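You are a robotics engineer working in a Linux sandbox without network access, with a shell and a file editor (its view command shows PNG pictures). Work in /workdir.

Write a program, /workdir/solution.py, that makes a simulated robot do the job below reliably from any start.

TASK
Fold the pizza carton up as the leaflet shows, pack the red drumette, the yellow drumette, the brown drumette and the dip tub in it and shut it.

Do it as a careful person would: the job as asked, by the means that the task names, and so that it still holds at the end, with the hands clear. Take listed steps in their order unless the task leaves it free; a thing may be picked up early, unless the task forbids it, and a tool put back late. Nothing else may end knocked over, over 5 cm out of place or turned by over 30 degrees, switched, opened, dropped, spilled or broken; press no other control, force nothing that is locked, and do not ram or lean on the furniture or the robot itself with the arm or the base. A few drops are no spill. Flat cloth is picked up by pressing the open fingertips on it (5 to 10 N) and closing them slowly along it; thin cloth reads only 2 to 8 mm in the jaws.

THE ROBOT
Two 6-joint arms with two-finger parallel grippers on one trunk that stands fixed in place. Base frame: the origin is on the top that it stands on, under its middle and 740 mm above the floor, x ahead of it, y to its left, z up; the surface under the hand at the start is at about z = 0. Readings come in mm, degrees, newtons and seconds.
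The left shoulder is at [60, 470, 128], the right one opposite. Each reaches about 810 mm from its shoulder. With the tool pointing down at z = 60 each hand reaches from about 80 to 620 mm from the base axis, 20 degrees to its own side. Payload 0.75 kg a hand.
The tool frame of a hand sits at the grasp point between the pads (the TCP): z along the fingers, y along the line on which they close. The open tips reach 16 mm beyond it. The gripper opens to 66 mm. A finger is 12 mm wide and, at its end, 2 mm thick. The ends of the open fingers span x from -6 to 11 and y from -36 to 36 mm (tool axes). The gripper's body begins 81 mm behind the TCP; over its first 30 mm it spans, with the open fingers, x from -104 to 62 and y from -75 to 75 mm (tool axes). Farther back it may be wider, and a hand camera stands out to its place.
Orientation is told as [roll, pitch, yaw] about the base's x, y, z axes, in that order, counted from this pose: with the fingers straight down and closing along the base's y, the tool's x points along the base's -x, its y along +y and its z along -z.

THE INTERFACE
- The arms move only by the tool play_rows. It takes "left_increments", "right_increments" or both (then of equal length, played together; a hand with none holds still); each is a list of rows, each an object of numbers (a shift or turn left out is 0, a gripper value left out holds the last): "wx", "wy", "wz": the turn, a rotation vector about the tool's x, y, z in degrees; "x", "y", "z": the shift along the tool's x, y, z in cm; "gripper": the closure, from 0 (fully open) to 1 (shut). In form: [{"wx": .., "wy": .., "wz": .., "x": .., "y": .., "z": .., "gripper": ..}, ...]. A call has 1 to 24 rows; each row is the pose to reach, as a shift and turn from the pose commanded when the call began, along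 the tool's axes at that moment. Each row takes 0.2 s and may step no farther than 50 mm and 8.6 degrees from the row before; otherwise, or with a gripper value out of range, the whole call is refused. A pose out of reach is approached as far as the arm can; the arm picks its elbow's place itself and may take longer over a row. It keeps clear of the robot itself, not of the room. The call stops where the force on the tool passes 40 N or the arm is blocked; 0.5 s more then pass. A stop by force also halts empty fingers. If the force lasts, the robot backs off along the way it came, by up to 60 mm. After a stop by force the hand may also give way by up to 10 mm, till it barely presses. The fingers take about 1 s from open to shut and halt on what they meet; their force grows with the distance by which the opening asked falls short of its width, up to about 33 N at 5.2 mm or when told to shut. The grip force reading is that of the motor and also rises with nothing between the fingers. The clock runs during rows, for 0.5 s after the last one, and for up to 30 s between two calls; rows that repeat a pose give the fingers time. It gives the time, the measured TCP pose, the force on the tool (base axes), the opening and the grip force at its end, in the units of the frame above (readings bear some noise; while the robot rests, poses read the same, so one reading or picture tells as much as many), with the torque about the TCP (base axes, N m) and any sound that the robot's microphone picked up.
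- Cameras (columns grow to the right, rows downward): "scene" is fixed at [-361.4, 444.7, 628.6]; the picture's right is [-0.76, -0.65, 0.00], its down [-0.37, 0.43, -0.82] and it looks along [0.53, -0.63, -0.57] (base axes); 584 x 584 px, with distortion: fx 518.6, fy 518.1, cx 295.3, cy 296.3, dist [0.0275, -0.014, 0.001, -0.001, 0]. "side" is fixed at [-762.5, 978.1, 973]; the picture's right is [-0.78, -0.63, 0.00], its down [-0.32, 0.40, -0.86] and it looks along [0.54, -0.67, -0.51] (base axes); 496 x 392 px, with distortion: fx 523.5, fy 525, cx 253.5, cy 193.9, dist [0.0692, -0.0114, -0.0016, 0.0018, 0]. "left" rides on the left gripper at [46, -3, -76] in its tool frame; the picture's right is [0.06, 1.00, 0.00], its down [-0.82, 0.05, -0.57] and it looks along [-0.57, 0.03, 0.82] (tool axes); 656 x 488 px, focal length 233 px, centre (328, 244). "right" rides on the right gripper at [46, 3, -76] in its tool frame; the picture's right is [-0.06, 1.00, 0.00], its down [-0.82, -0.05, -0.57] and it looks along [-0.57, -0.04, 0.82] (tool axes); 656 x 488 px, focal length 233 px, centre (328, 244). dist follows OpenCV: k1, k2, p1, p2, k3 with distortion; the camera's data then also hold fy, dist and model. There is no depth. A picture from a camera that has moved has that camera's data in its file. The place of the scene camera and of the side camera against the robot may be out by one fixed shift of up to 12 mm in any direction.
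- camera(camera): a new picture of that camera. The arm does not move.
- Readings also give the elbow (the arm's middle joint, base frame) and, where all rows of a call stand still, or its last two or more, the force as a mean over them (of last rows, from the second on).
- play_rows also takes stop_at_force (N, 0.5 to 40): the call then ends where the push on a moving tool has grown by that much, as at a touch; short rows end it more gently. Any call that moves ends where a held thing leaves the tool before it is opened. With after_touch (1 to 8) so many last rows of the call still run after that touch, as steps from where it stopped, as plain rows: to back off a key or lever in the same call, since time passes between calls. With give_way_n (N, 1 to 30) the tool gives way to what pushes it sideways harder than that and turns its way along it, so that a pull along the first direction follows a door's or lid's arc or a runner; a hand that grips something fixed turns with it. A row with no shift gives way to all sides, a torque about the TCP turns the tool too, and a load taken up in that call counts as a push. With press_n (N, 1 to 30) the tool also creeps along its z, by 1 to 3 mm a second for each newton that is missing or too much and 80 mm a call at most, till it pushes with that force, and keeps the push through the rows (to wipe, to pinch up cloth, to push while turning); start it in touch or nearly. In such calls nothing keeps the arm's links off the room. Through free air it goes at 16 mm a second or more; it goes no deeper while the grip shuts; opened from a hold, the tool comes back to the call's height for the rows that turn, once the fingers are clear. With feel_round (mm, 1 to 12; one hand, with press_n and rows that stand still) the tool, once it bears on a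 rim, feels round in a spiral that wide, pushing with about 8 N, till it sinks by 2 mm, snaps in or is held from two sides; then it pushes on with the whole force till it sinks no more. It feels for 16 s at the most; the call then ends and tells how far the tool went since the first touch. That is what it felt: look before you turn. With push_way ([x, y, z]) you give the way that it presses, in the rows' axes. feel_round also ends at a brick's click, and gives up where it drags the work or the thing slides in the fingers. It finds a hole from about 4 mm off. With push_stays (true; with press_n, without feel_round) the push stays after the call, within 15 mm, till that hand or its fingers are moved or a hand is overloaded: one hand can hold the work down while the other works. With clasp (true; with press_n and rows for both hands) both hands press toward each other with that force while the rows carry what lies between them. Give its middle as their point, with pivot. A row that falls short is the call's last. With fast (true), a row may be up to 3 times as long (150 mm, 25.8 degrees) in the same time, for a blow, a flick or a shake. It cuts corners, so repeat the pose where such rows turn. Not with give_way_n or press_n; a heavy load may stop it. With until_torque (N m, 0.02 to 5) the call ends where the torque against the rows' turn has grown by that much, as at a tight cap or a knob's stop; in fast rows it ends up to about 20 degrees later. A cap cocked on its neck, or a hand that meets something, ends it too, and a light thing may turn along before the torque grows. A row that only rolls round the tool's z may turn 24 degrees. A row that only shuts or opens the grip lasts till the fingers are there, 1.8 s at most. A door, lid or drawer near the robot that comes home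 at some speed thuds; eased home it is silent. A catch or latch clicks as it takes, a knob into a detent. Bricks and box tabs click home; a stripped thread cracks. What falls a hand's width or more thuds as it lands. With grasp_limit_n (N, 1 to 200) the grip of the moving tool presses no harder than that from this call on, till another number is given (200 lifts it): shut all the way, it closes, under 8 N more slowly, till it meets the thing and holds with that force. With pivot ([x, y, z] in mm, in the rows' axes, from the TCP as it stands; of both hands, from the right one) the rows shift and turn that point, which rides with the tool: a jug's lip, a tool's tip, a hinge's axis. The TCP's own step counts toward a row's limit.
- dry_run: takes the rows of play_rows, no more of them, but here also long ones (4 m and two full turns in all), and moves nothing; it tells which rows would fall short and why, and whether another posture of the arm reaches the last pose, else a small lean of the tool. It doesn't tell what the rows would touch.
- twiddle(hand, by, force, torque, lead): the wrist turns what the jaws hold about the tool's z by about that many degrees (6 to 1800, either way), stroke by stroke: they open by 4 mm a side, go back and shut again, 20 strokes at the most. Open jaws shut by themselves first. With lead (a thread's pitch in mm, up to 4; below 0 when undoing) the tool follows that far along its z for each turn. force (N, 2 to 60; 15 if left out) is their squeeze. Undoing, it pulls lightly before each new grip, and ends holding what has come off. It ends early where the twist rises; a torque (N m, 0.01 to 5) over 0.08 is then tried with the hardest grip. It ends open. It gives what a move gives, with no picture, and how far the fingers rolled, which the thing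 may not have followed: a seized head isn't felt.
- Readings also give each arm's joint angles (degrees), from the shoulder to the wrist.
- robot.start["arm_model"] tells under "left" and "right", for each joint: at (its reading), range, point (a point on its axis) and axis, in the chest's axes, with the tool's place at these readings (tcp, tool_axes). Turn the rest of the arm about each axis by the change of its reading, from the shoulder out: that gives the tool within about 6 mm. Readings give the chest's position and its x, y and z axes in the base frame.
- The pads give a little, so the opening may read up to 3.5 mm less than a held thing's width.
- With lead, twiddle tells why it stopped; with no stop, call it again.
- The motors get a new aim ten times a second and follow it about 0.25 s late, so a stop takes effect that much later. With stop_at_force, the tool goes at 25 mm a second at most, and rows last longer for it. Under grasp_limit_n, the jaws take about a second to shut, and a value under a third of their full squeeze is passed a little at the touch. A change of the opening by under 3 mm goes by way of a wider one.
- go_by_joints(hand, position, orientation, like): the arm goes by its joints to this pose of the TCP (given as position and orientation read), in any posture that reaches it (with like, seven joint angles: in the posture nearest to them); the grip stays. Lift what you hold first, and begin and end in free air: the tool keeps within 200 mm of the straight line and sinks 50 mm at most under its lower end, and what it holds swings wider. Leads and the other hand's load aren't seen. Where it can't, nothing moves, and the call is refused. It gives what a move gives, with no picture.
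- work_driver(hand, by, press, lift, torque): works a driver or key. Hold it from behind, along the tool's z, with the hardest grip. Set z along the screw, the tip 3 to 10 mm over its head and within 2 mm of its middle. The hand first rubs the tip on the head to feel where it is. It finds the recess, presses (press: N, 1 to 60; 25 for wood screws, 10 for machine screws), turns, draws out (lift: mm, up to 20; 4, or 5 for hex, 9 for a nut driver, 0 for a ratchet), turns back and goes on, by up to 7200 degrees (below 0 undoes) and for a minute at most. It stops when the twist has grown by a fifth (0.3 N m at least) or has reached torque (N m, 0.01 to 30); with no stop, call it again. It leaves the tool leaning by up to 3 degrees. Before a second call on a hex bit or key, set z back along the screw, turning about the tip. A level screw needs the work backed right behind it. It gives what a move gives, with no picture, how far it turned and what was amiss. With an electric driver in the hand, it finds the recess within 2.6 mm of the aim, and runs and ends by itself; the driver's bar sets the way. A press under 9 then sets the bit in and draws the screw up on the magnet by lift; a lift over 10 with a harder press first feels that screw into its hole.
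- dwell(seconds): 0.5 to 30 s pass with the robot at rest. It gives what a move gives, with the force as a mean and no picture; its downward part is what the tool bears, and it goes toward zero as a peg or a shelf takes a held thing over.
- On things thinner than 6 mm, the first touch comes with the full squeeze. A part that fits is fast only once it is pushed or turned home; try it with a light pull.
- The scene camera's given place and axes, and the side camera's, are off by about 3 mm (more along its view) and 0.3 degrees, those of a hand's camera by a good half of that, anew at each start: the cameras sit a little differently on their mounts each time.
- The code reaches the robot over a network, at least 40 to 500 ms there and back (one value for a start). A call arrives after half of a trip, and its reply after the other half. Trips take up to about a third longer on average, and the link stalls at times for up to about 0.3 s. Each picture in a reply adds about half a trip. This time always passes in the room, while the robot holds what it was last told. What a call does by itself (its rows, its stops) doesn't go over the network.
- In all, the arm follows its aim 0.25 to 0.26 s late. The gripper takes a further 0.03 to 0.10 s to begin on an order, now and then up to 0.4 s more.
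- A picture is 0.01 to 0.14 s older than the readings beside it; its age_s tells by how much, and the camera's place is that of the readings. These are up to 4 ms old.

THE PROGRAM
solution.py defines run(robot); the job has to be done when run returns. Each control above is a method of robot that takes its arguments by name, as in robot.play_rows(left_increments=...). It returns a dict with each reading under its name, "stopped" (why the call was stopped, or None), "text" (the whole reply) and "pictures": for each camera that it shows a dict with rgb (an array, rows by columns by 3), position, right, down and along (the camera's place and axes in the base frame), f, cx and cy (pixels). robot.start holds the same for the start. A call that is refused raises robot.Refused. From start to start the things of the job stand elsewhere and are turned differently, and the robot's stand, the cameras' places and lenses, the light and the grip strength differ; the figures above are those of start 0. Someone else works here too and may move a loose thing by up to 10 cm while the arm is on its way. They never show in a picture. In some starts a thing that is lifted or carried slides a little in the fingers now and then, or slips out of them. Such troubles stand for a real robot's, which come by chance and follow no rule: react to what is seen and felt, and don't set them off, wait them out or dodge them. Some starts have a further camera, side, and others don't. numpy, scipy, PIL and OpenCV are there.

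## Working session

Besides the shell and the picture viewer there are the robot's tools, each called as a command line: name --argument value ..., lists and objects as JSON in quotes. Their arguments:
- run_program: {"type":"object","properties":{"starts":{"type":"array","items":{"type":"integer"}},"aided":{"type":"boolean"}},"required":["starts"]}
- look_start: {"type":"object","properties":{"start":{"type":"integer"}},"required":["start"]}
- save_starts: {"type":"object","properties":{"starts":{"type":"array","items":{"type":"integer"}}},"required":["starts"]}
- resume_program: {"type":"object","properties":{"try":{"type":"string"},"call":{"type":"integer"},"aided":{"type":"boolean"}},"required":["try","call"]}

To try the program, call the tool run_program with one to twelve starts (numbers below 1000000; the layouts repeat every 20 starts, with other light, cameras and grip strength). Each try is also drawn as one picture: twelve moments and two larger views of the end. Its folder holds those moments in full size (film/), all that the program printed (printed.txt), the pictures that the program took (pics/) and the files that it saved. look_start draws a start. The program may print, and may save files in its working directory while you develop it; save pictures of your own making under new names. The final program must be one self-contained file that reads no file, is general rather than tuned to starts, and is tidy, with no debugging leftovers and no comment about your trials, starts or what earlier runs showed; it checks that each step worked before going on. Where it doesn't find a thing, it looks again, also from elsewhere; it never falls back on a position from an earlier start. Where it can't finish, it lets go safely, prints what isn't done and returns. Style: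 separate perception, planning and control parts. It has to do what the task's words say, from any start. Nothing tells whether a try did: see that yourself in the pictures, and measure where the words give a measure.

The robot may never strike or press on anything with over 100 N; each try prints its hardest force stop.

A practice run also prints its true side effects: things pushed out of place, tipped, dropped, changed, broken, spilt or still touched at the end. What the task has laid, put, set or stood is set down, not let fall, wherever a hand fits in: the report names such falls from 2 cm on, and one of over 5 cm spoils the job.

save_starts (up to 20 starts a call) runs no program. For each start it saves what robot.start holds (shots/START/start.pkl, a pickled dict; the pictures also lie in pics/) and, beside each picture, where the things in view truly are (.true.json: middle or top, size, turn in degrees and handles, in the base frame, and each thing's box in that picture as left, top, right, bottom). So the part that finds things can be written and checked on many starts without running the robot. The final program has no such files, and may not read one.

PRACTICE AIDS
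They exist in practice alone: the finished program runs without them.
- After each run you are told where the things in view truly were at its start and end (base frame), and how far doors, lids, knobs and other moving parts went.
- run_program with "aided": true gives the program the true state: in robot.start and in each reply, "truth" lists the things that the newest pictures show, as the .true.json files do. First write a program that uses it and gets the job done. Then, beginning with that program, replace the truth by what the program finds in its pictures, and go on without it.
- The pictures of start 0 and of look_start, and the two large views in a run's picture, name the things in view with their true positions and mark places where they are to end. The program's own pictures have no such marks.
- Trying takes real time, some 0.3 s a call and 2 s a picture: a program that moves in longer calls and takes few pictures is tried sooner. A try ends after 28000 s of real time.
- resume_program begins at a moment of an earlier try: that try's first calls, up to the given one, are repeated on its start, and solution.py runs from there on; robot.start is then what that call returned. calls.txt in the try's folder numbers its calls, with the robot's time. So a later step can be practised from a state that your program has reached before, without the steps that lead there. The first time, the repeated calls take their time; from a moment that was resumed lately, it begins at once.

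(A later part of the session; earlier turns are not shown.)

run_program --starts '[63,66,71,72,75,60,73,74,76,77]' --aided true

```text
start 63: the program ran to its end; ended at 577 s after 275 calls; force stops 1, the hardest at 40 N; side effects: none; picture: runs/098_start63/film.png
truly, at the start (base frame, mm): pizza carton middle [135.0, -239.0, 2.0], turned 179.0 degrees; red drumette middle [171.0, 93.0, 18.0], turned 101.0 degrees; pizza carton inside top [135.0, -241.0, 3.0], turned 179.0 degrees; yellow drumette middle [231.0, 108.0, 19.0], turned -77.0 degrees; brown drumette middle [290.0, 124.0, 18.0], turned 109.0 degrees; dip tub middle [333.0, -114.0, 17.0], turned -118.0 degrees; oblong dish middle [231.0, 108.0, 6.0], turned 105.0 degrees; pizza carton left side middle [251.0, -240.0, 2.0], turned to 0.0 degrees (shut 90.0, open 0.0); pizza carton left back ear middle [249.0, -351.0, 2.0], turned to 0.0 degrees (shut 90.0, open 0.0); pizza carton left front ear middle [252.0, -128.0, 2.0], turned to -0.0 degrees (shut 90.0, open 0.0); leaflet middle [551.0, -169.0, 133.0], turned -110.0 degrees; pizza carton inner wall middle [137.0, -74.0, 2.0], turned to 0.0 degrees (shut 90.0, open 0.0); pizza carton back wall middle [134.0, -350.0, 2.0], turned to -0.0 degrees (shut 90.0, open 0.0); pizza carton left lid wing middle [238.0, -460.0, 2.0], turned to 0.0 degrees (shut 90.0, open 0.0); pizza carton wall top middle [136.0, -101.0, 2.0], turned to -0.0 degrees (shut 90.0, open 0.0); pizza carton front wall middle [136.0, -129.0, 2.0], turned to -0.0 degrees (shut 90.0, open 0.0)
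truly, at the end (base frame, mm): pizza carton middle [252.0, -168.0, 2.0], turned 133.0 degrees; red drumette middle [171.0, 93.0, 18.0], turned 101.0 degrees; pizza carton inside top [251.0, -169.0, 3.0], turned 133.0 degrees; yellow drumette middle [231.0, 108.0, 19.0], turned -77.0 degrees; brown drumette middle [290.0, 124.0, 18.0], turned 109.0 degrees; dip tub middle [449.0, 100.0, 17.0], turned -178.0 degrees; pizza carton right back ear middle [103.0, -171.0, 24.0], turned to -0.5 degrees (shut 90.0, open 0.0); pizza carton right side middle [183.0, -95.0, 24.0], turned to 69.6 degrees (shut 90.0, open 0.0); pizza carton right front ear middle [269.0, -51.0, 34.0], turned to 71.0 degrees (shut 90.0, open 0.0); pizza carton inner wall middle [367.0, -60.0, 22.0], turned to 0.7 degrees (shut 90.0, open 0.0); pizza carton back wall middle [171.0, -244.0, 2.0], turned to 0.1 degrees (shut 90.0, open 0.0); pizza carton wall top middle [352.0, -74.0, 5.0], turned to 39.0 degrees (shut 90.0, open 0.0); pizza carton front wall middle [333.0, -92.0, 2.0], turned to 0.9 degrees (shut 90.0, open 0.0); pizza carton right lid wing middle [20.0, -242.0, 2.0], turned to 0.2 degrees (shut 90.0, open 0.0); pizza carton left front ear middle [400.0, -161.0, 25.0], turned to 0.5 degrees (shut 90.0, open 0.0); pizza carton lid middle [94.0, -316.0, 2.0], turned to -0.1 degrees (shut 90.0, open 0.0)
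truly, parts that move: pizza carton left side turns from 90 (shut) to 0 (open) degrees: 0 at the start, 0 to 128.8 on the way, 76.3 at the end; pizza carton left back ear turns from 90 (shut) to 0 (open) degrees: 0 at the start, -1.3 to 0.3 on the way, -1.1 at the end; pizza carton left front ear turns from 90 (shut) to 0 (open) degrees: -0 at the start, -0 to 2.2 on the way, 0.5 at the end; pizza carton inner wall turns from 90 (shut) to 0 (open) degrees: 0 at the start, -0.5 to 2.2 on the way, 0.7 at the end; pizza carton back wall turns from 90 (shut) to 0 (open) degrees: -0 at the start, -0.2 to 0.7 on the way, 0.1 at the end; pizza carton left lid wing turns from 90 (shut) to 0 (open) degrees: 0 at the start, 0 to 1.3 on the way, 1.3 at the end; pizza carton wall top turns from 90 (shut) to 0 (open) degrees: -0 at the start, -0.2 to 39 on the way, 39 at the end; pizza carton front wall turns from 90 (shut) to 0 (open) degrees: -0 at the start, -0.9 to 2.3 on the way, 0.9 at the end

start 66: the program ran to its end; ended at 1157 s after 543 calls; force stops 0; side effects: wb dish was pushed out of place; picture: runs/098_start66/film.png
truly, at the start (base frame, mm): pizza carton middle [9.0, -194.0, 2.0], turned 164.0 degrees; red drumette middle [102.0, 170.0, 18.0], turned 95.0 degrees; pizza carton inside top [8.0, -195.0, 3.0], turned 164.0 degrees; yellow drumette middle [164.0, 179.0, 19.0], turned -83.0 degrees; brown drumette middle [224.0, 189.0, 18.0], turned 103.0 degrees; dip tub middle [301.0, 50.0, 17.0], turned 42.0 degrees; pizza carton left front ear middle [150.0, -117.0, 2.0], turned to -0.0 degrees (shut 90.0, open 0.0); leaflet middle [371.0, -299.0, 133.0], turned -77.0 degrees; pizza carton inner wall middle [53.0, -35.0, 2.0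], turned to -0.0 degrees (shut 90.0, open 0.0); oblong dish middle [163.0, 180.0, 6.0], turned 99.0 degrees; pizza carton wall top middle [46.0, -61.0, 2.0], turned to -0.0 degrees (shut 90.0, open 0.0); pizza carton front wall middle [39.0, -87.0, 2.0], turned to -0.0 degrees (shut 90.0, open 0.0); pizza carton left side middle [120.0, -225.0, 2.0], turned to 0.0 degrees (shut 90.0, open 0.0); pizza carton left back ear middle [90.0, -331.0, 2.0], turned to 0.0 degrees (shut 90.0, open 0.0); pizza carton right front ear middle [-72.0, -54.0, 2.0], turned to -0.0 degrees (shut 90.0, open 0.0)
truly, at the end (base frame, mm): pizza carton middle [240.0, 85.0, 2.0], turned -35.0 degrees; red drumette middle [299.0, 454.0, 18.0], turned 96.0 degrees; pizza carton inside top [241.0, 87.0, 3.0], turned -35.0 degrees; yellow drumette middle [361.0, 465.0, 19.0], turned -82.0 degrees; brown drumette middle [426.0, 481.0, 18.0], turned 102.0 degrees; dip tub middle [224.0, -400.0, 17.0], turned -168.0 degrees; pizza carton left side middle [165.0, 138.0, 26.0], turned to 89.1 degrees (shut 90.0, open 0.0); pizza carton left front ear middle [141.0, 53.0, 26.0], turned to 89.6 degrees (shut 90.0, open 0.0); pizza carton wall top middle [192.0, 17.0, 50.0], turned to 89.2 degrees (shut 90.0, open 0.0); pizza carton inner wall middle [194.0, 20.0, 26.0], turned to 89.9 degrees (shut 90.0, open 0.0); pizza carton front wall middle [190.0, 14.0, 26.0], turned to 89.4 degrees (shut 90.0, open 0.0); pizza carton left back ear middle [237.0, 192.0, 26.0], turned to 85.8 degrees (shut 90.0, open 0.0); pizza carton right front ear middle [243.0, -19.0, 26.0], turned to 89.6 degrees (shut 90.0, open 0.0); pizza carton right side middle [315.0, 32.0, 26.0], turned to 89.1 degrees (shut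 90.0, open 0.0); pizza carton back wall middle [304.0, 176.0, 2.0], turned to 0.0 degrees (shut 90.0, open 0.0); pizza carton right back ear middle [342.0, 117.0, 26.0], turned to 86.5 degrees (shut 90.0, open 0.0)
truly, parts that move: pizza carton left front ear turns from 90 (shut) to 0 (open) degrees: -0 at the start, -0 to 114.7 on the way, 89.6 at the end; pizza carton inner wall turns from 90 (shut) to 0 (open) degrees: -0 at the start, -0 to 110.7 on the way, 89.9 at the end; pizza carton wall top turns from 90 (shut) to 0 (open) degrees: -0 at the start, -0.2 to 98.2 on the way, 89.2 at the end; pizza carton front wall turns from 90 (shut) to 0 (open) degrees: -0 at the start, -0 to 100.3 on the way, 89.4 at the end; pizza carton left side turns from 90 (shut) to 0 (open) degrees: 0 at the start, 0 to 128.3 on the way, 89.1 at the end; pizza carton left back ear turns from 90 (shut) to 0 (open) degrees: 0 at the start, 0 to 87 on the way, 85.8 at the end; pizza carton right front ear turns from 90 (shut) to 0 (open) degrees: -0 at the start, -0 to 132.8 on the way, 89.6 at the end; pizza carton back wall turns from 90 (shut) to 0 (open) degrees: -0 at the start, -0.4 to 0.5 on the way, 0 at the end

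start 71: the program ran to its end; ended at 1501 s after 728 calls; force stops 1, the hardest at 43 N; side effects: none; picture: runs/098_start71/film.png
truly, at the start (base frame, mm): pizza carton middle [43.0, -172.0, 2.0], turned 177.0 degrees; red drumette middle [285.0, 24.0, 18.0], turned 121.0 degrees; pizza carton inside top [43.0, -174.0, 3.0], turned 177.0 degrees; yellow drumette middle [336.0, 59.0, 19.0], turned -57.0 degrees; brown drumette middle [385.0, 95.0, 18.0], turned 129.0 degrees; dip tub middle [275.0, -108.0, 17.0], turned -31.0 degrees; oblong dish middle [335.0, 59.0, 6.0], turned 125.0 degrees; leaflet middle [508.0, -286.0, 133.0], turned -84.0 degrees; pizza carton left front ear middle [165.0, -66.0, 2.0], turned to -0.0 degrees (shut 90.0, open 0.0); pizza carton left back ear middle [153.0, -289.0, 2.0], turned to 0.0 degrees (shut 90.0, open 0.0); pizza carton left lid wing middle [137.0, -397.0, 2.0], turned to 0.0 degrees (shut 90.0, open 0.0); pizza carton left side middle [159.0, -179.0, 2.0], turned to 0.0 degrees (shut 90.0, open 0.0); pizza carton inner wall middle [52.0, -7.0, 2.0], turned to 0.0 degrees (shut 90.0, open 0.0); pizza carton wall top middle [51.0, -34.0, 2.0], turned to -0.0 degrees (shut 90.0, open 0.0); pizza carton front wall middle [49.0, -62.0, 2.0], turned to -0.0 degrees (shut 90.0, open 0.0); pizza carton lid middle [32.0, -388.0, 2.0], turned to 0.0 degrees (shut 90.0, open 0.0)
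truly, at the end (base frame, mm): pizza carton middle [145.0, -114.0, 2.0], turned -149.0 degrees; red drumette middle [175.0, -77.0, 17.0], turned -57.0 degrees; pizza carton inside top [146.0, -115.0, 3.0], turned -149.0 degrees; yellow drumette middle [128.0, -96.0, 18.0], turned 126.0 degrees; brown drumette middle [91.0, -120.0, 17.0], turned 117.0 degrees; dip tub middle [147.0, -170.0, 20.0], turned 119.0 degrees; oblong dish middle [335.0, 59.0, 6.0], turned 125.0 degrees; pizza carton left front ear middle [156.0, -10.0, 26.0], turned to 89.6 degrees (shut 90.0, open 0.0); pizza carton wall top middle [102.0, -42.0, 50.0], turned to 87.5 degrees (shut 90.0, open 0.0)
truly, parts that move: pizza carton left front ear turns from 90 (shut) to 0 (open) degrees: -0 at the start, -0 to 128.3 on the way, 89.6 at the end; pizza carton left back ear turns from 90 (shut) to 0 (open) degrees: 0 at the start, 0 to 89.9 on the way, 89.8 at the end; pizza carton left lid wing turns from 90 (shut) to 0 (open) degrees: 0 at the start, -0.4 to 172 on the way, 97.3 at the end; pizza carton left side turns from 90 (shut) to 0 (open) degrees: 0 at the start, 0 to 128.2 on the way, 89.1 at the end; pizza carton inner wall turns from 90 (shut) to 0 (open) degrees: 0 at the start, 0 to 110 on the way, 91.6 at the end; pizza carton wall top turns from 90 (shut) to 0 (open) degrees: -0 at the start, -0.1 to 98.1 on the way, 87.5 at the end; pizza carton front wall turns from 90 (shut) to 0 (open) degrees: -0 at the start, -0.5 to 99 on the way, 89.4 at the end; pizza carton lid turns from 90 (shut) to 0 (open) degrees: 0 at the start, -1 to 90 on the way, 90 at the end

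start 72: the program ran to its end; ended at 1207 s after 624 calls; force stops 1, the hardest at 42 N; side effects: none; picture: runs/098_start72/film.png
truly, at the start (base frame, mm): pizza carton middle [93.0, -258.0, 2.0], turned 160.0 degrees; red drumette middle [281.0, 227.0, 18.0], turned -9.0 degrees; pizza carton inside top [92.0, -260.0, 3.0], turned 160.0 degrees; yellow drumette middle [276.0, 165.0, 19.0], turned 173.0 degrees; brown drumette middle [271.0, 104.0, 18.0], turned -1.0 degrees; dip tub middle [339.0, -183.0, 17.0], turned 67.0 degrees; oblong dish middle [276.0, 166.0, 6.0], turned -5.0 degrees; leaflet middle [505.0, -333.0, 133.0], turned -87.0 degrees; pizza carton left front ear middle [240.0, -192.0, 2.0], turned to -0.0 degrees (shut 90.0, open 0.0); pizza carton left side middle [202.0, -298.0, 2.0], turned to 0.0 degrees (shut 90.0, open 0.0); pizza carton inner wall middle [149.0, -103.0, 2.0], turned to 0.0 degrees (shut 90.0, open 0.0); pizza carton wall top middle [140.0, -128.0, 2.0], turned to -0.0 degrees (shut 90.0, open 0.0); pizza carton front wall middle [131.0, -154.0, 2.0], turned to -0.0 degrees (shut 90.0, open 0.0); pizza carton left back ear middle [164.0, -401.0, 2.0], turned to 0.0 degrees (shut 90.0, open 0.0); pizza carton back wall middle [55.0, -362.0, 2.0], turned to -0.0 degrees (shut 90.0, open 0.0); pizza carton right front ear middle [23.0, -113.0, 2.0], turned to -0.0 degrees (shut 90.0, open 0.0)
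truly, at the end (base frame, mm): pizza carton middle [223.0, -73.0, 2.0], turned 176.0 degrees; red drumette middle [281.0, 227.0, 18.0], turned -9.0 degrees; pizza carton inside top [223.0, -75.0, 3.0], turned 176.0 degrees; yellow drumette middle [276.0, 165.0, 19.0], turned 173.0 degrees; brown drumette middle [271.0, 104.0, 18.0], turned -1.0 degrees; dip tub middle [504.0, -31.0, 17.0], turned 67.0 degrees; oblong dish middle [276.0, 166.0, 6.0], turned -5.0 degrees; pizza carton wall top middle [229.0, 10.0, 50.0], turned to 89.1 degrees (shut 90.0, open 0.0); pizza carton front wall middle [230.0, 13.0, 26.0], turned to 89.4 degrees (shut 90.0, open 0.0); pizza carton inner wall middle [229.0, 6.0, 26.0], turned to 90.1 degrees (shut 90.0, open 0.0); pizza carton left front ear middle [292.0, 5.0, 26.0], turned to 89.6 degrees (shut 90.0, open 0.0); pizza carton right front ear middle [167.0, 15.0, 26.0], turned to 89.6 degrees (shut 90.0, open 0.0); pizza carton left side middle [315.0, -80.0, 26.0], turned to 89.1 degrees (shut 90.0, open 0.0); pizza carton right side middle [132.0, -66.0, 26.0], turned to 89.1 degrees (shut 90.0, open 0.0); pizza carton lid flap middle [202.0, -354.0, 115.0], turned to 42.4 degrees (shut 90.0, open 0.0); pizza carton left back ear middle [282.0, -163.0, 26.0], turned to 86.9 degrees (shut 90.0, open 0.0)
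truly, parts that move: pizza carton left front ear turns from 90 (shut) to 0 (open) degrees: -0 at the start, -0 to 113.8 on the way, 89.6 at the end; pizza carton left side turns from 90 (shut) to 0 (open) degrees: 0 at the start, 0 to 130.2 on the way, 89.1 at the end; pizza carton inner wall turns from 90 (shut) to 0 (open) degrees: 0 at the start, 0 to 109.6 on the way, 90.1 at the end; pizza carton wall top turns from 90 (shut) to 0 (open) degrees: -0 at the start, -0 to 98.2 on the way, 89.1 at the end; pizza carton front wall turns from 90 (shut) to 0 (open) degrees: -0 at the start, -0 to 99 on the way, 89.4 at the end; pizza carton left back ear turns from 90 (shut) to 0 (open) degrees: 0 at the start, -0.5 to 87.5 on the way, 86.9 at the end; pizza carton back wall turns from 90 (shut) to 0 (open) degrees: -0 at the start, -1.1 to 57.5 on the way, 27.7 at the end; pizza carton right front ear turns from 90 (shut) to 0 (open) degrees: -0 at the start, -0 to 129.8 on the way, 89.6 at the end

start 75: the program ran to its end; ended at 1286 s after 677 calls; force stops 0; side effects: none; picture: runs/098_start75/film.png
truly, at the start (base frame, mm): pizza carton middle [120.0, -146.0, 2.0], turned 179.0 degrees; red drumette middle [356.0, 182.0, 18.0], turned -121.0 degrees; pizza carton inside top [120.0, -148.0, 3.0], turned 179.0 degrees; yellow drumette middle [301.0, 210.0, 19.0], turned 61.0 degrees; brown drumette middle [246.0, 237.0, 18.0], turned -113.0 degrees; dip tub middle [334.0, -21.0, 17.0], turned 69.0 degrees; oblong dish middle [301.0, 210.0, 6.0], turned -117.0 degrees; pizza carton left front ear middle [237.0, -35.0, 2.0], turned to -0.0 degrees (shut 90.0, open 0.0); pizza carton left side middle [235.0, -148.0, 2.0],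 turned to 0.0 degrees (shut 90.0, open 0.0); leaflet middle [372.0, -322.0, 133.0], turned -90.0 degrees; pizza carton left back ear middle [233.0, -258.0, 2.0], turned to 0.0 degrees (shut 90.0, open 0.0); pizza carton front wall middle [122.0, -35.0, 2.0], turned to -0.0 degrees (shut 90.0, open 0.0); pizza carton wall top middle [122.0, -8.0, 2.0], turned to -0.0 degrees (shut 90.0, open 0.0); pizza carton inner wall middle [122.0, 19.0, 2.0], turned to 0.0 degrees (shut 90.0, open 0.0); pizza carton back wall middle [118.0, -257.0, 2.0], turned to -0.0 degrees (shut 90.0, open 0.0); pizza carton left lid wing middle [221.0, -367.0, 2.0], turned to 0.0 degrees (shut 90.0, open 0.0)
truly, at the end (base frame, mm): pizza carton middle [222.0, -13.0, 2.0], turned 133.0 degrees; red drumette middle [271.0, -30.0, 17.0], turned -137.0 degrees; pizza carton inside top [221.0, -14.0, 3.0], turned 133.0 degrees; yellow drumette middle [242.0, 6.0, 18.0], turned 43.0 degrees; brown drumette middle [205.0, 36.0, 17.0], turned -138.0 degrees; dip tub middle [176.0, -33.0, 20.0], turned 83.0 degrees; oblong dish middle [301.0, 210.0, 6.0], turned -117.0 degrees; pizza carton right front ear middle [240.0, 90.0, 26.0], turned to 89.6 degrees (shut 90.0, open 0.0); pizza carton wall top middle [283.0, 44.0, 50.0], turned to 89.5 degrees (shut 90.0, open 0.0); pizza carton right side middle [159.0, 54.0, 26.0], turned to 89.2 degrees (shut 90.0, open 0.0); pizza carton right lid wing middle [162.0, 49.0, 30.0], turned to 93.6 degrees (shut 90.0, open 0.0); pizza carton front wall middle [285.0, 47.0, 26.0], turned to 89.4 degrees (shut 90.0, open 0.0); pizza carton inner wall middle [280.0, 42.0, 26.0], turned to 89.6 degrees (shut 90.0, open 0.0); pizza carton lid flap middle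 [278.0, 40.0, 28.0], turned to 89.6 degrees (shut 90.0, open 0.0); pizza carton lid middle [218.0, -16.0, 48.0], turned to 90.6 degrees (shut 90.0, open 0.0); leaflet middle [372.0, -322.0, 133.0], turned -90.0 degrees
truly, parts that move: pizza carton left front ear turns from 90 (shut) to 0 (open) degrees: -0 at the start, -0.2 to 127.2 on the way, 89.6 at the end; pizza carton left side turns from 90 (shut) to 0 (open) degrees: 0 at the start, 0 to 133 on the way, 89.2 at the end; pizza carton left back ear turns from 90 (shut) to 0 (open) degrees: 0 at the start, -0.6 to 90 on the way, 89.7 at the end; pizza carton front wall turns from 90 (shut) to 0 (open) degrees: -0 at the start, -0.1 to 99.3 on the way, 89.4 at the end; pizza carton wall top turns from 90 (shut) to 0 (open) degrees: -0 at the start, -0 to 98.4 on the way, 89.5 at the end; pizza carton inner wall turns from 90 (shut) to 0 (open) degrees: 0 at the start, 0 to 110.5 on the way, 89.6 at the end; pizza carton back wall turns from 90 (shut) to 0 (open) degrees: -0 at the start, -0.8 to 90.5 on the way, 90.2 at the end; pizza carton left lid wing turns from 90 (shut) to 0 (open) degrees: 0 at the start, 0 to 172 on the way, 93 at the end

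start 60: the program ran to its end; ended at 2051 s after 840 calls; force stops 1, the hardest at 42 N; side effects: none; picture: runs/098_start60/film.png
truly, at the start (base frame, mm): pizza carton middle [32.0, -186.0, 2.0], turned 175.0 degrees; red drumette middle [246.0, 200.0, 18.0], turned 30.0 degrees; pizza carton inside top [31.0, -188.0, 3.0], turned 175.0 degrees; yellow drumette middle [281.0, 148.0, 19.0], turned -148.0 degrees; brown drumette middle [315.0, 98.0, 18.0], turned 38.0 degrees; dip tub middle [302.0, -92.0, 17.0], turned 98.0 degrees; oblong dish middle [281.0, 149.0, 6.0], turned 34.0 degrees; leaflet middle [476.0, -276.0, 133.0], turned -93.0 degrees; pizza carton left front ear middle [157.0, -85.0, 2.0], turned to -0.0 degrees (shut 90.0, open 0.0); pizza carton left side middle [147.0, -197.0, 2.0], turned to 0.0 degrees (shut 90.0, open 0.0); pizza carton left back ear middle [136.0, -307.0, 2.0], turned to 0.0 degrees (shut 90.0, open 0.0); pizza carton inner wall middle [47.0, -22.0, 2.0], turned to -0.0 degrees (shut 90.0, open 0.0); pizza carton wall top middle [45.0, -48.0, 2.0], turned to -0.0 degrees (shut 90.0, open 0.0); pizza carton front wall middle [42.0, -76.0, 2.0], turned to -0.0 degrees (shut 90.0, open 0.0); pizza carton left lid wing middle [116.0, -414.0, 2.0], turned to 0.0 degrees (shut 90.0, open 0.0); pizza carton back wall middle [21.0, -296.0, 2.0], turned to -0.0 degrees (shut 90.0, open 0.0)
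truly, at the end (base frame, mm): pizza carton middle [258.0, -93.0, 2.0], turned 180.0 degrees; red drumette middle [305.0, -75.0, 17.0], turned -90.0 degrees; pizza carton inside top [258.0, -94.0, 3.0], turned 180.0 degrees; yellow drumette middle [256.0, -71.0, 18.0], turned 89.0 degrees; brown drumette middle [210.0, -73.0, 17.0], turned -90.0 degrees; dip tub middle [233.0, -140.0, 20.0], turned 11.0 degrees; oblong dish middle [281.0, 149.0, 6.0], turned 34.0 degrees; pizza carton wall top middle [258.0, -9.0, 50.0], turned to 87.1 degrees (shut 90.0, open 0.0); pizza carton right front ear middle [195.0, -9.0, 26.0], turned to 89.6 degrees (shut 90.0, open 0.0); pizza carton front wall middle [258.0, -6.0, 26.0], turned to 89.4 degrees (shut 90.0, open 0.0); pizza carton inner wall middle [258.0, -13.0, 26.0], turned to 92.1 degrees (shut 90.0, open 0.0); pizza carton lid flap middle [258.0, -16.0, 28.0], turned to 89.2 degrees (shut 90.0, open 0.0); pizza carton left front ear middle [320.0, -9.0, 26.0], turned to 89.6 degrees (shut 90.0, open 0.0)
truly, parts that move: pizza carton left front ear turns from 90 (shut) to 0 (open) degrees: -0 at the start, -0 to 115.1 on the way, 89.6 at the end; pizza carton left side turns from 90 (shut) to 0 (open) degrees: 0 at the start, 0 to 121.2 on the way, 89.2 at the end; pizza carton left back ear turns from 90 (shut) to 0 (open) degrees: 0 at the start, 0 to 90 on the way, 89.6 at the end; pizza carton inner wall turns from 90 (shut) to 0 (open) degrees: -0 at the start, -0 to 110.7 on the way, 92.1 at the end; pizza carton wall top turns from 90 (shut) to 0 (open) degrees: -0 at the start, -0.1 to 97.7 on the way, 87.1 at the end; pizza carton front wall turns from 90 (shut) to 0 (open) degrees: -0 at the start,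 -0 to 100.7 on the way, 89.4 at the end; pizza carton left lid wing turns from 90 (shut) to 0 (open) degrees: 0 at the start, -0.6 to 172 on the way, 95.8 at the end; pizza carton back wall turns from 90 (shut) to 0 (open) degrees: -0 at the start, -2.2 to 90.5 on the way, 89.8 at the end

start 73: the program ran to its end; ended at 736 s after 287 calls; force stops 0; side effects: none; picture: runs/098_start73/film.png
truly, at the start (base frame, mm): pizza carton middle [61.0, -238.0, 2.0], turned -177.0 degrees; red drumette middle [313.0, 77.0, 18.0], turned 18.0 degrees; pizza carton inside top [61.0, -240.0, 3.0], turned -177.0 degrees; yellow drumette middle [336.0, 19.0, 19.0], turned -160.0 degrees; brown drumette middle [360.0, -37.0, 18.0], turned 26.0 degrees; dip tub middle [142.0, 21.0, 17.0], turned -104.0 degrees; leaflet middle [413.0, -375.0, 133.0], turned -88.0 degrees; pizza carton left back ear middle [182.0, -343.0, 2.0], turned to 0.0 degrees (shut 90.0, open 0.0); pizza carton left side middle [177.0, -233.0, 2.0], turned to 0.0 degrees (shut 90.0, open 0.0); pizza carton left lid wing middle [177.0, -452.0, 2.0], turned to 0.0 degrees (shut 90.0, open 0.0); pizza carton left front ear middle [171.0, -120.0, 2.0], turned to -0.0 degrees (shut 90.0, open 0.0); pizza carton back wall middle [66.0, -349.0, 2.0], turned to -0.0 degrees (shut 90.0, open 0.0); pizza carton lid middle [71.0, -454.0, 2.0], turned to 0.0 degrees (shut 90.0, open 0.0); pizza carton front wall middle [56.0, -127.0, 2.0], turned to -0.0 degrees (shut 90.0, open 0.0); oblong dish middle [336.0, 20.0, 6.0], turned 22.0 degrees; pizza carton wall top middle [55.0, -100.0, 2.0], turned to -0.0 degrees (shut 90.0, open 0.0)
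truly, at the end (base frame, mm): pizza carton middle [-17.0, -241.0, 2.0], turned -155.0 degrees; red drumette middle [313.0, 77.0, 18.0], turned 18.0 degrees; pizza carton inside top [-16.0, -242.0, 3.0], turned -155.0 degrees; yellow drumette middle [336.0, 19.0, 19.0], turned -160.0 degrees; brown drumette middle [360.0, -37.0, 18.0], turned 26.0 degrees; dip tub middle [426.0, 75.0, 17.0], turned -103.0 degrees; pizza carton left side middle [88.0, -193.0, 2.0], turned to 0.2 degrees (shut 90.0, open 0.0); pizza carton left front ear middle [41.0, -90.0, 2.0], turned to 0.3 degrees (shut 90.0, open 0.0); pizza carton front wall middle [-63.0, -140.0, 2.0], turned to 0.0 degrees (shut 90.0, open 0.0); pizza carton left back ear middle [134.0, -293.0, 2.0], turned to 0.4 degrees (shut 90.0, open 0.0); pizza carton wall top middle [-75.0, -115.0, 2.0], turned to 0.0 degrees (shut 90.0, open 0.0); pizza carton inner wall middle [-86.0, -91.0, 2.0], turned to -0.0 degrees (shut 90.0, open 0.0); pizza carton back wall middle [30.0, -342.0, 2.0], turned to 0.0 degrees (shut 90.0, open 0.0); pizza carton right side middle [-122.0, -289.0, 2.0], turned to 0.3 degrees (shut 90.0, open 0.0); pizza carton right front ear middle [-169.0, -187.0, 2.0], turned to 0.1 degrees (shut 90.0, open 0.0); pizza carton left lid wing middle [171.0, -396.0, 2.0], turned to 0.3 degrees (shut 90.0, open 0.0)
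truly, parts that move: pizza carton left back ear turns from 90 (shut) to 0 (open) degrees: 0 at the start, 0 to 0.6 on the way, 0.4 at the end; pizza carton left side turns from 90 (shut) to 0 (open) degrees: 0 at the start, -0.2 to 0.3 on the way, 0.2 at the end; pizza carton left lid wing turns from 90 (shut) to 0 (open) degrees: 0 at the start, 0 to 0.3 on the way, 0.3 at the end; pizza carton left front ear turns from 90 (shut) to 0 (open) degrees: -0 at the start, -0 to 0.4 on the way, 0.3 at the end; pizza carton back wall turns from 90 (shut) to 0 (open) degrees: -0 at the start, -0.1 to 0.1 on the way, 0 at the end; pizza carton lid turns from 90 (shut) to 0 (open) degrees: 0 at the start, 0 to 0 on the way, 0 at the end; pizza carton front wall turns from 90 (shut) to 0 (open) degrees: -0 at the start, -0 to 0.2 on the way, 0 at the end; pizza carton wall top turns from 90 (shut) to 0 (open) degrees: -0 at the start, -0 to -0 on the way, 0 at the end

start 74: the program ran to its end; ended at 1363 s after 763 calls; force stops 0; side effects: none; picture: runs/098_start74/film.png
truly, at the start (base frame, mm): pizza carton middle [33.0, -179.0, 2.0], turned -154.0 degrees; red drumette middle [297.0, 80.0, 18.0], turned -2.0 degrees; pizza carton inside top [34.0, -181.0, 3.0], turned -154.0 degrees; yellow drumette middle [299.0, 17.0, 19.0], turned -180.0 degrees; brown drumette middle [301.0, -44.0, 18.0], turned 6.0 degrees; dip tub middle [356.0, -217.0, 17.0], turned -150.0 degrees; pizza carton left lid wing middle [224.0, -330.0, 2.0], turned to 0.0 degrees (shut 90.0, open 0.0); pizza carton lid flap middle [172.0, -464.0, 2.0], turned to 0.0 degrees (shut 90.0, open 0.0); leaflet middle [541.0, -208.0, 133.0], turned -86.0 degrees; pizza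 carton lid middle [128.0, -373.0, 2.0], turned to 0.0 degrees (shut 90.0, open 0.0); pizza carton left back ear middle [185.0, -227.0, 2.0], turned to 0.0 degrees (shut 90.0, open 0.0); pizza carton back wall middle [82.0, -279.0, 2.0], turned to -0.0 degrees (shut 90.0, open 0.0); pizza carton right lid wing middle [35.0, -423.0, 2.0], turned to 0.0 degrees (shut 90.0, open 0.0); pizza carton left side middle [137.0, -128.0, 2.0], turned to 0.0 degrees (shut 90.0, open 0.0)
truly, at the end (base frame, mm): pizza carton middle [135.0, -129.0, 2.0], turned -148.0 degrees; red drumette middle [164.0, -88.0, 17.0], turned -61.0 degrees; pizza carton inside top [136.0, -131.0, 3.0], turned -148.0 degrees; yellow drumette middle [127.0, -111.0, 18.0], turned 122.0 degrees; brown drumette middle [86.0, -135.0, 17.0], turned -57.0 degrees; dip tub middle [141.0, -183.0, 20.0], turned -27.0 degrees; oblong dish middle [299.0, 18.0, 6.0], turned 2.0 degrees; pizza carton left front ear middle [144.0, -25.0, 26.0], turned to 89.6 degrees (shut 90.0, open 0.0)
truly, parts that move: pizza carton left lid wing turns from 90 (shut) to 0 (open) degrees: 0 at the start, 0 to 172 on the way, 95.8 at the end; pizza carton lid flap turns from 90 (shut) to 0 (open) degrees: 0 at the start, 0 to 110.7 on the way, 86.6 at the end; pizza carton lid turns from 90 (shut) to 0 (open) degrees: 0 at the start, -1 to 93.2 on the way, 93.2 at the end; pizza carton left back ear turns from 90 (shut) to 0 (open) degrees: 0 at the start, -0.5 to 89.8 on the way, 89.4 at the end; pizza carton back wall turns from 90 (shut) to 0 (open) degrees: -0 at the start, -0.4 to 90.4 on the way, 88.1 at the end; pizza carton right lid wing turns from 90 (shut) to 0 (open) degrees: 0 at the start, 0 to 172 on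 the way, 93.8 at the end; pizza carton left side turns from 90 (shut) to 0 (open) degrees: 0 at the start, 0 to 133.4 on the way, 89.4 at the end; pizza carton right back ear turns from 90 (shut) to 0 (open) degrees: 0 at the start, -0.2 to 89.8 on the way, 89.4 at the end

start 76: the program ran to its end; ended at 1071 s after 546 calls; force stops 0; side effects: none; picture: runs/098_start76/film.png
truly, at the start (base frame, mm): pizza carton middle [82.0, -183.0, 2.0], turned -170.0 degrees; red drumette middle [34.0, 135.0, 18.0], turned 107.0 degrees; pizza carton inside top [82.0, -185.0, 3.0], turned -170.0 degrees; yellow drumette middle [92.0, 157.0, 19.0], turned -71.0 degrees; brown drumette middle [149.0, 179.0, 18.0], turned 115.0 degrees; dip tub middle [286.0, -81.0, 17.0], turned -131.0 degrees; pizza carton left back ear middle [214.0, -273.0, 2.0], turned to 0.0 degrees (shut 90.0, open 0.0); leaflet middle [515.0, -137.0, 133.0], turned -88.0 degrees; pizza carton left lid wing middle [222.0, -382.0, 2.0], turned to 0.0 degrees (shut 90.0, open 0.0); pizza carton left front ear middle [177.0, -53.0, 2.0], turned to -0.0 degrees (shut 90.0, open 0.0); pizza carton left side middle [196.0, -164.0, 2.0], turned to 0.0 degrees (shut 90.0, open 0.0); oblong dish middle [92.0, 157.0, 6.0], turned 111.0 degrees; pizza carton back wall middle [100.0, -293.0, 2.0], turned to -0.0 degrees (shut 90.0, open 0.0); pizza carton lid middle [118.0, -397.0, 2.0], turned to 0.0 degrees (shut 90.0, open 0.0); pizza carton inner wall middle [55.0, -21.0, 2.0], turned to 0.0 degrees (shut 90.0, open 0.0); pizza carton wall top middle [59.0, -47.0, 2.0], turned to -0.0 degrees (shut 90.0, open 0.0)
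truly, at the end (base frame, mm): pizza carton middle [232.0, -46.0, 2.0], turned -178.0 degrees; red drumette middle [280.0, -24.0, 17.0], turned -88.0 degrees; pizza carton inside top [232.0, -48.0, 3.0], turned -178.0 degrees; yellow drumette middle [233.0, -24.0, 18.0], turned 89.0 degrees; brown drumette middle [183.0, -29.0, 17.0], turned -89.0 degrees; dip tub middle [208.0, -94.0, 20.0], turned 67.0 degrees; oblong dish middle [92.0, 157.0, 6.0], turned 111.0 degrees; pizza carton wall top middle [230.0, 37.0, 50.0], turned to 88.7 degrees (shut 90.0, open 0.0); pizza carton front wall middle [230.0, 41.0, 26.0], turned to 89.4 degrees (shut 90.0, open 0.0); pizza carton inner wall middle [230.0, 33.0, 26.0], turned to 90.5 degrees (shut 90.0, open 0.0); pizza carton right front ear middle [167.0, 35.0, 26.0], turned to 89.6 degrees (shut 90.0, open 0.0); pizza carton lid flap middle [230.0, 30.0, 29.0], turned to 88.2 degrees (shut 90.0, open 0.0); pizza carton left front ear middle [292.0, 39.0, 26.0], turned to 89.6 degrees (shut 90.0, open 0.0); pizza carton lid middle [232.0, -52.0, 49.0], turned to 91.7 degrees (shut 90.0, open 0.0)
truly, parts that move: pizza carton left back ear turns from 90 (shut) to 0 (open) degrees: 0 at the start, -0.9 to 89.5 on the way, 89.5 at the end; pizza carton left lid wing turns from 90 (shut) to 0 (open) degrees: 0 at the start, 0 to 172 on the way, 94.8 at the end; pizza carton left front ear turns from 90 (shut) to 0 (open) degrees: -0 at the start, -0.3 to 123.2 on the way, 89.6 at the end; pizza carton left side turns from 90 (shut) to 0 (open) degrees: 0 at the start, 0 to 132.4 on the way, 89.2 at the end; pizza carton back wall turns from 90 (shut) to 0 (open) degrees: -0 at the start, -0.3 to 89.1 on the way, 88.7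 at the end; pizza carton lid turns from 90 (shut) to 0 (open) degrees: 0 at the start, -0.9 to 91.7 on the way, 91.7 at the end; pizza carton inner wall turns from 90 (shut) to 0 (open) degrees: 0 at the start, 0 to 109.8 on the way, 90.5 at the end; pizza carton wall top turns from 90 (shut) to 0 (open) degrees: -0 at the start, -0 to 98.6 on the way, 88.7 at the end

start 77: the program ran to its end; ended at 997 s after 594 calls; force stops 1, the hardest at 46 N; side effects: none; picture: runs/098_start77/film.png
truly, at the start (base frame, mm): pizza carton middle [142.0, -191.0, 2.0], turned -159.0 degrees; red drumette middle [309.0, 193.0, 18.0], turned -4.0 degrees; pizza carton inside top [143.0, -193.0, 3.0], turned -159.0 degrees; yellow drumette middle [309.0, 130.0, 19.0], turned 178.0 degrees; brown drumette middle [310.0, 70.0, 18.0], turned 4.0 degrees; dip tub middle [354.0, -98.0, 17.0], turned -83.0 degrees; oblong dish middle [310.0, 131.0, 6.0], turned 0.0 degrees; pizza carton left side middle [251.0, -150.0, 2.0], turned to 0.0 degrees (shut 90.0, open 0.0); pizza carton left back ear middle [289.0, -254.0, 2.0], turned to 0.0 degrees (shut 90.0, open 0.0); pizza carton left front ear middle [211.0, -45.0, 2.0], turned to -0.0 degrees (shut 90.0, open 0.0); leaflet middle [525.0, -262.0, 133.0], turned -99.0 degrees; pizza carton back wall middle [181.0, -295.0, 2.0], turned to -0.0 degrees (shut 90.0, open 0.0); pizza carton left lid wing middle [319.0, -359.0, 2.0], turned to 0.0 degrees (shut 90.0, open 0.0); pizza carton lid middle [219.0, -394.0, 2.0], turned to 0.0 degrees (shut 90.0, open 0.0); pizza carton front wall middle [103.0, -88.0, 2.0], turned to -0.0 degrees (shut 90.0, open 0.0); pizza carton inner wall middle [84.0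, -37.0, 2.0], turned to 0.0 degrees (shut 90.0, open 0.0)
truly, at the end (base frame, mm): pizza carton middle [254.0, -102.0, 2.0], turned -180.0 degrees; red drumette middle [309.0, 193.0, 18.0], turned -4.0 degrees; pizza carton inside top [254.0, -104.0, 3.0], turned -180.0 degrees; yellow drumette middle [309.0, 130.0, 19.0], turned 178.0 degrees; brown drumette middle [310.0, 70.0, 18.0], turned 4.0 degrees; dip tub middle [501.0, 52.0, 17.0], turned -82.0 degrees; pizza carton left lid wing middle [340.0, -322.0, 20.0], turned to 95.9 degrees (shut 90.0, open 0.0); pizza carton lid flap middle [255.0, -420.0, 2.0], turned to 1.3 degrees (shut 90.0, open 0.0); pizza carton lid middle [255.0, -319.0, 2.0], turned to 0.0 degrees (shut 90.0, open 0.0); pizza carton right lid wing middle [149.0, -322.0, 2.0], turned to 1.2 degrees (shut 90.0, open 0.0); pizza carton back wall middle [255.0, -213.0, 2.0], turned to -0.0 degrees (shut 90.0, open 0.0); pizza carton left back ear middle [319.0, -187.0, 26.0], turned to 85.9 degrees (shut 90.0, open 0.0); leaflet middle [525.0, -262.0, 133.0], turned -99.0 degrees; pizza carton right back ear middle [190.0, -188.0, 26.0], turned to 85.1 degrees (shut 90.0, open 0.0); pizza carton left side middle [346.0, -102.0, 26.0], turned to 89.0 degrees (shut 90.0, open 0.0); pizza carton right side middle [162.0, -102.0, 26.0], turned to 89.2 degrees (shut 90.0, open 0.0)
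truly, parts that move: pizza carton left side turns from 90 (shut) to 0 (open) degrees: 0 at the start, 0 to 132.8 on the way, 89 at the end; pizza carton left back ear turns from 90 (shut) to 0 (open) degrees: 0 at the start, -0.7 to 87.2 on the way, 85.9 at the end; pizza carton left front ear turns from 90 (shut) to 0 (open) degrees: -0 at the start, -0.1 to 120.6 on the way, 89.6 at the end; pizza carton back wall turns from 90 (shut) to 0 (open) degrees: -0 at the start, -1 to 1.1 on the way, -0 at the end; pizza carton left lid wing turns from 90 (shut) to 0 (open) degrees: 0 at the start, 0 to 172 on the way, 95.9 at the end; pizza carton lid turns from 90 (shut) to 0 (open) degrees: 0 at the start, -0.5 to 0.2 on the way, 0 at the end; pizza carton front wall turns from 90 (shut) to 0 (open) degrees: -0 at the start, -0 to 98.3 on the way, 89.4 at the end; pizza carton inner wall turns from 90 (shut) to 0 (open) degrees: 0 at the start, 0 to 109.1 on the way, 91.5 at the end
```

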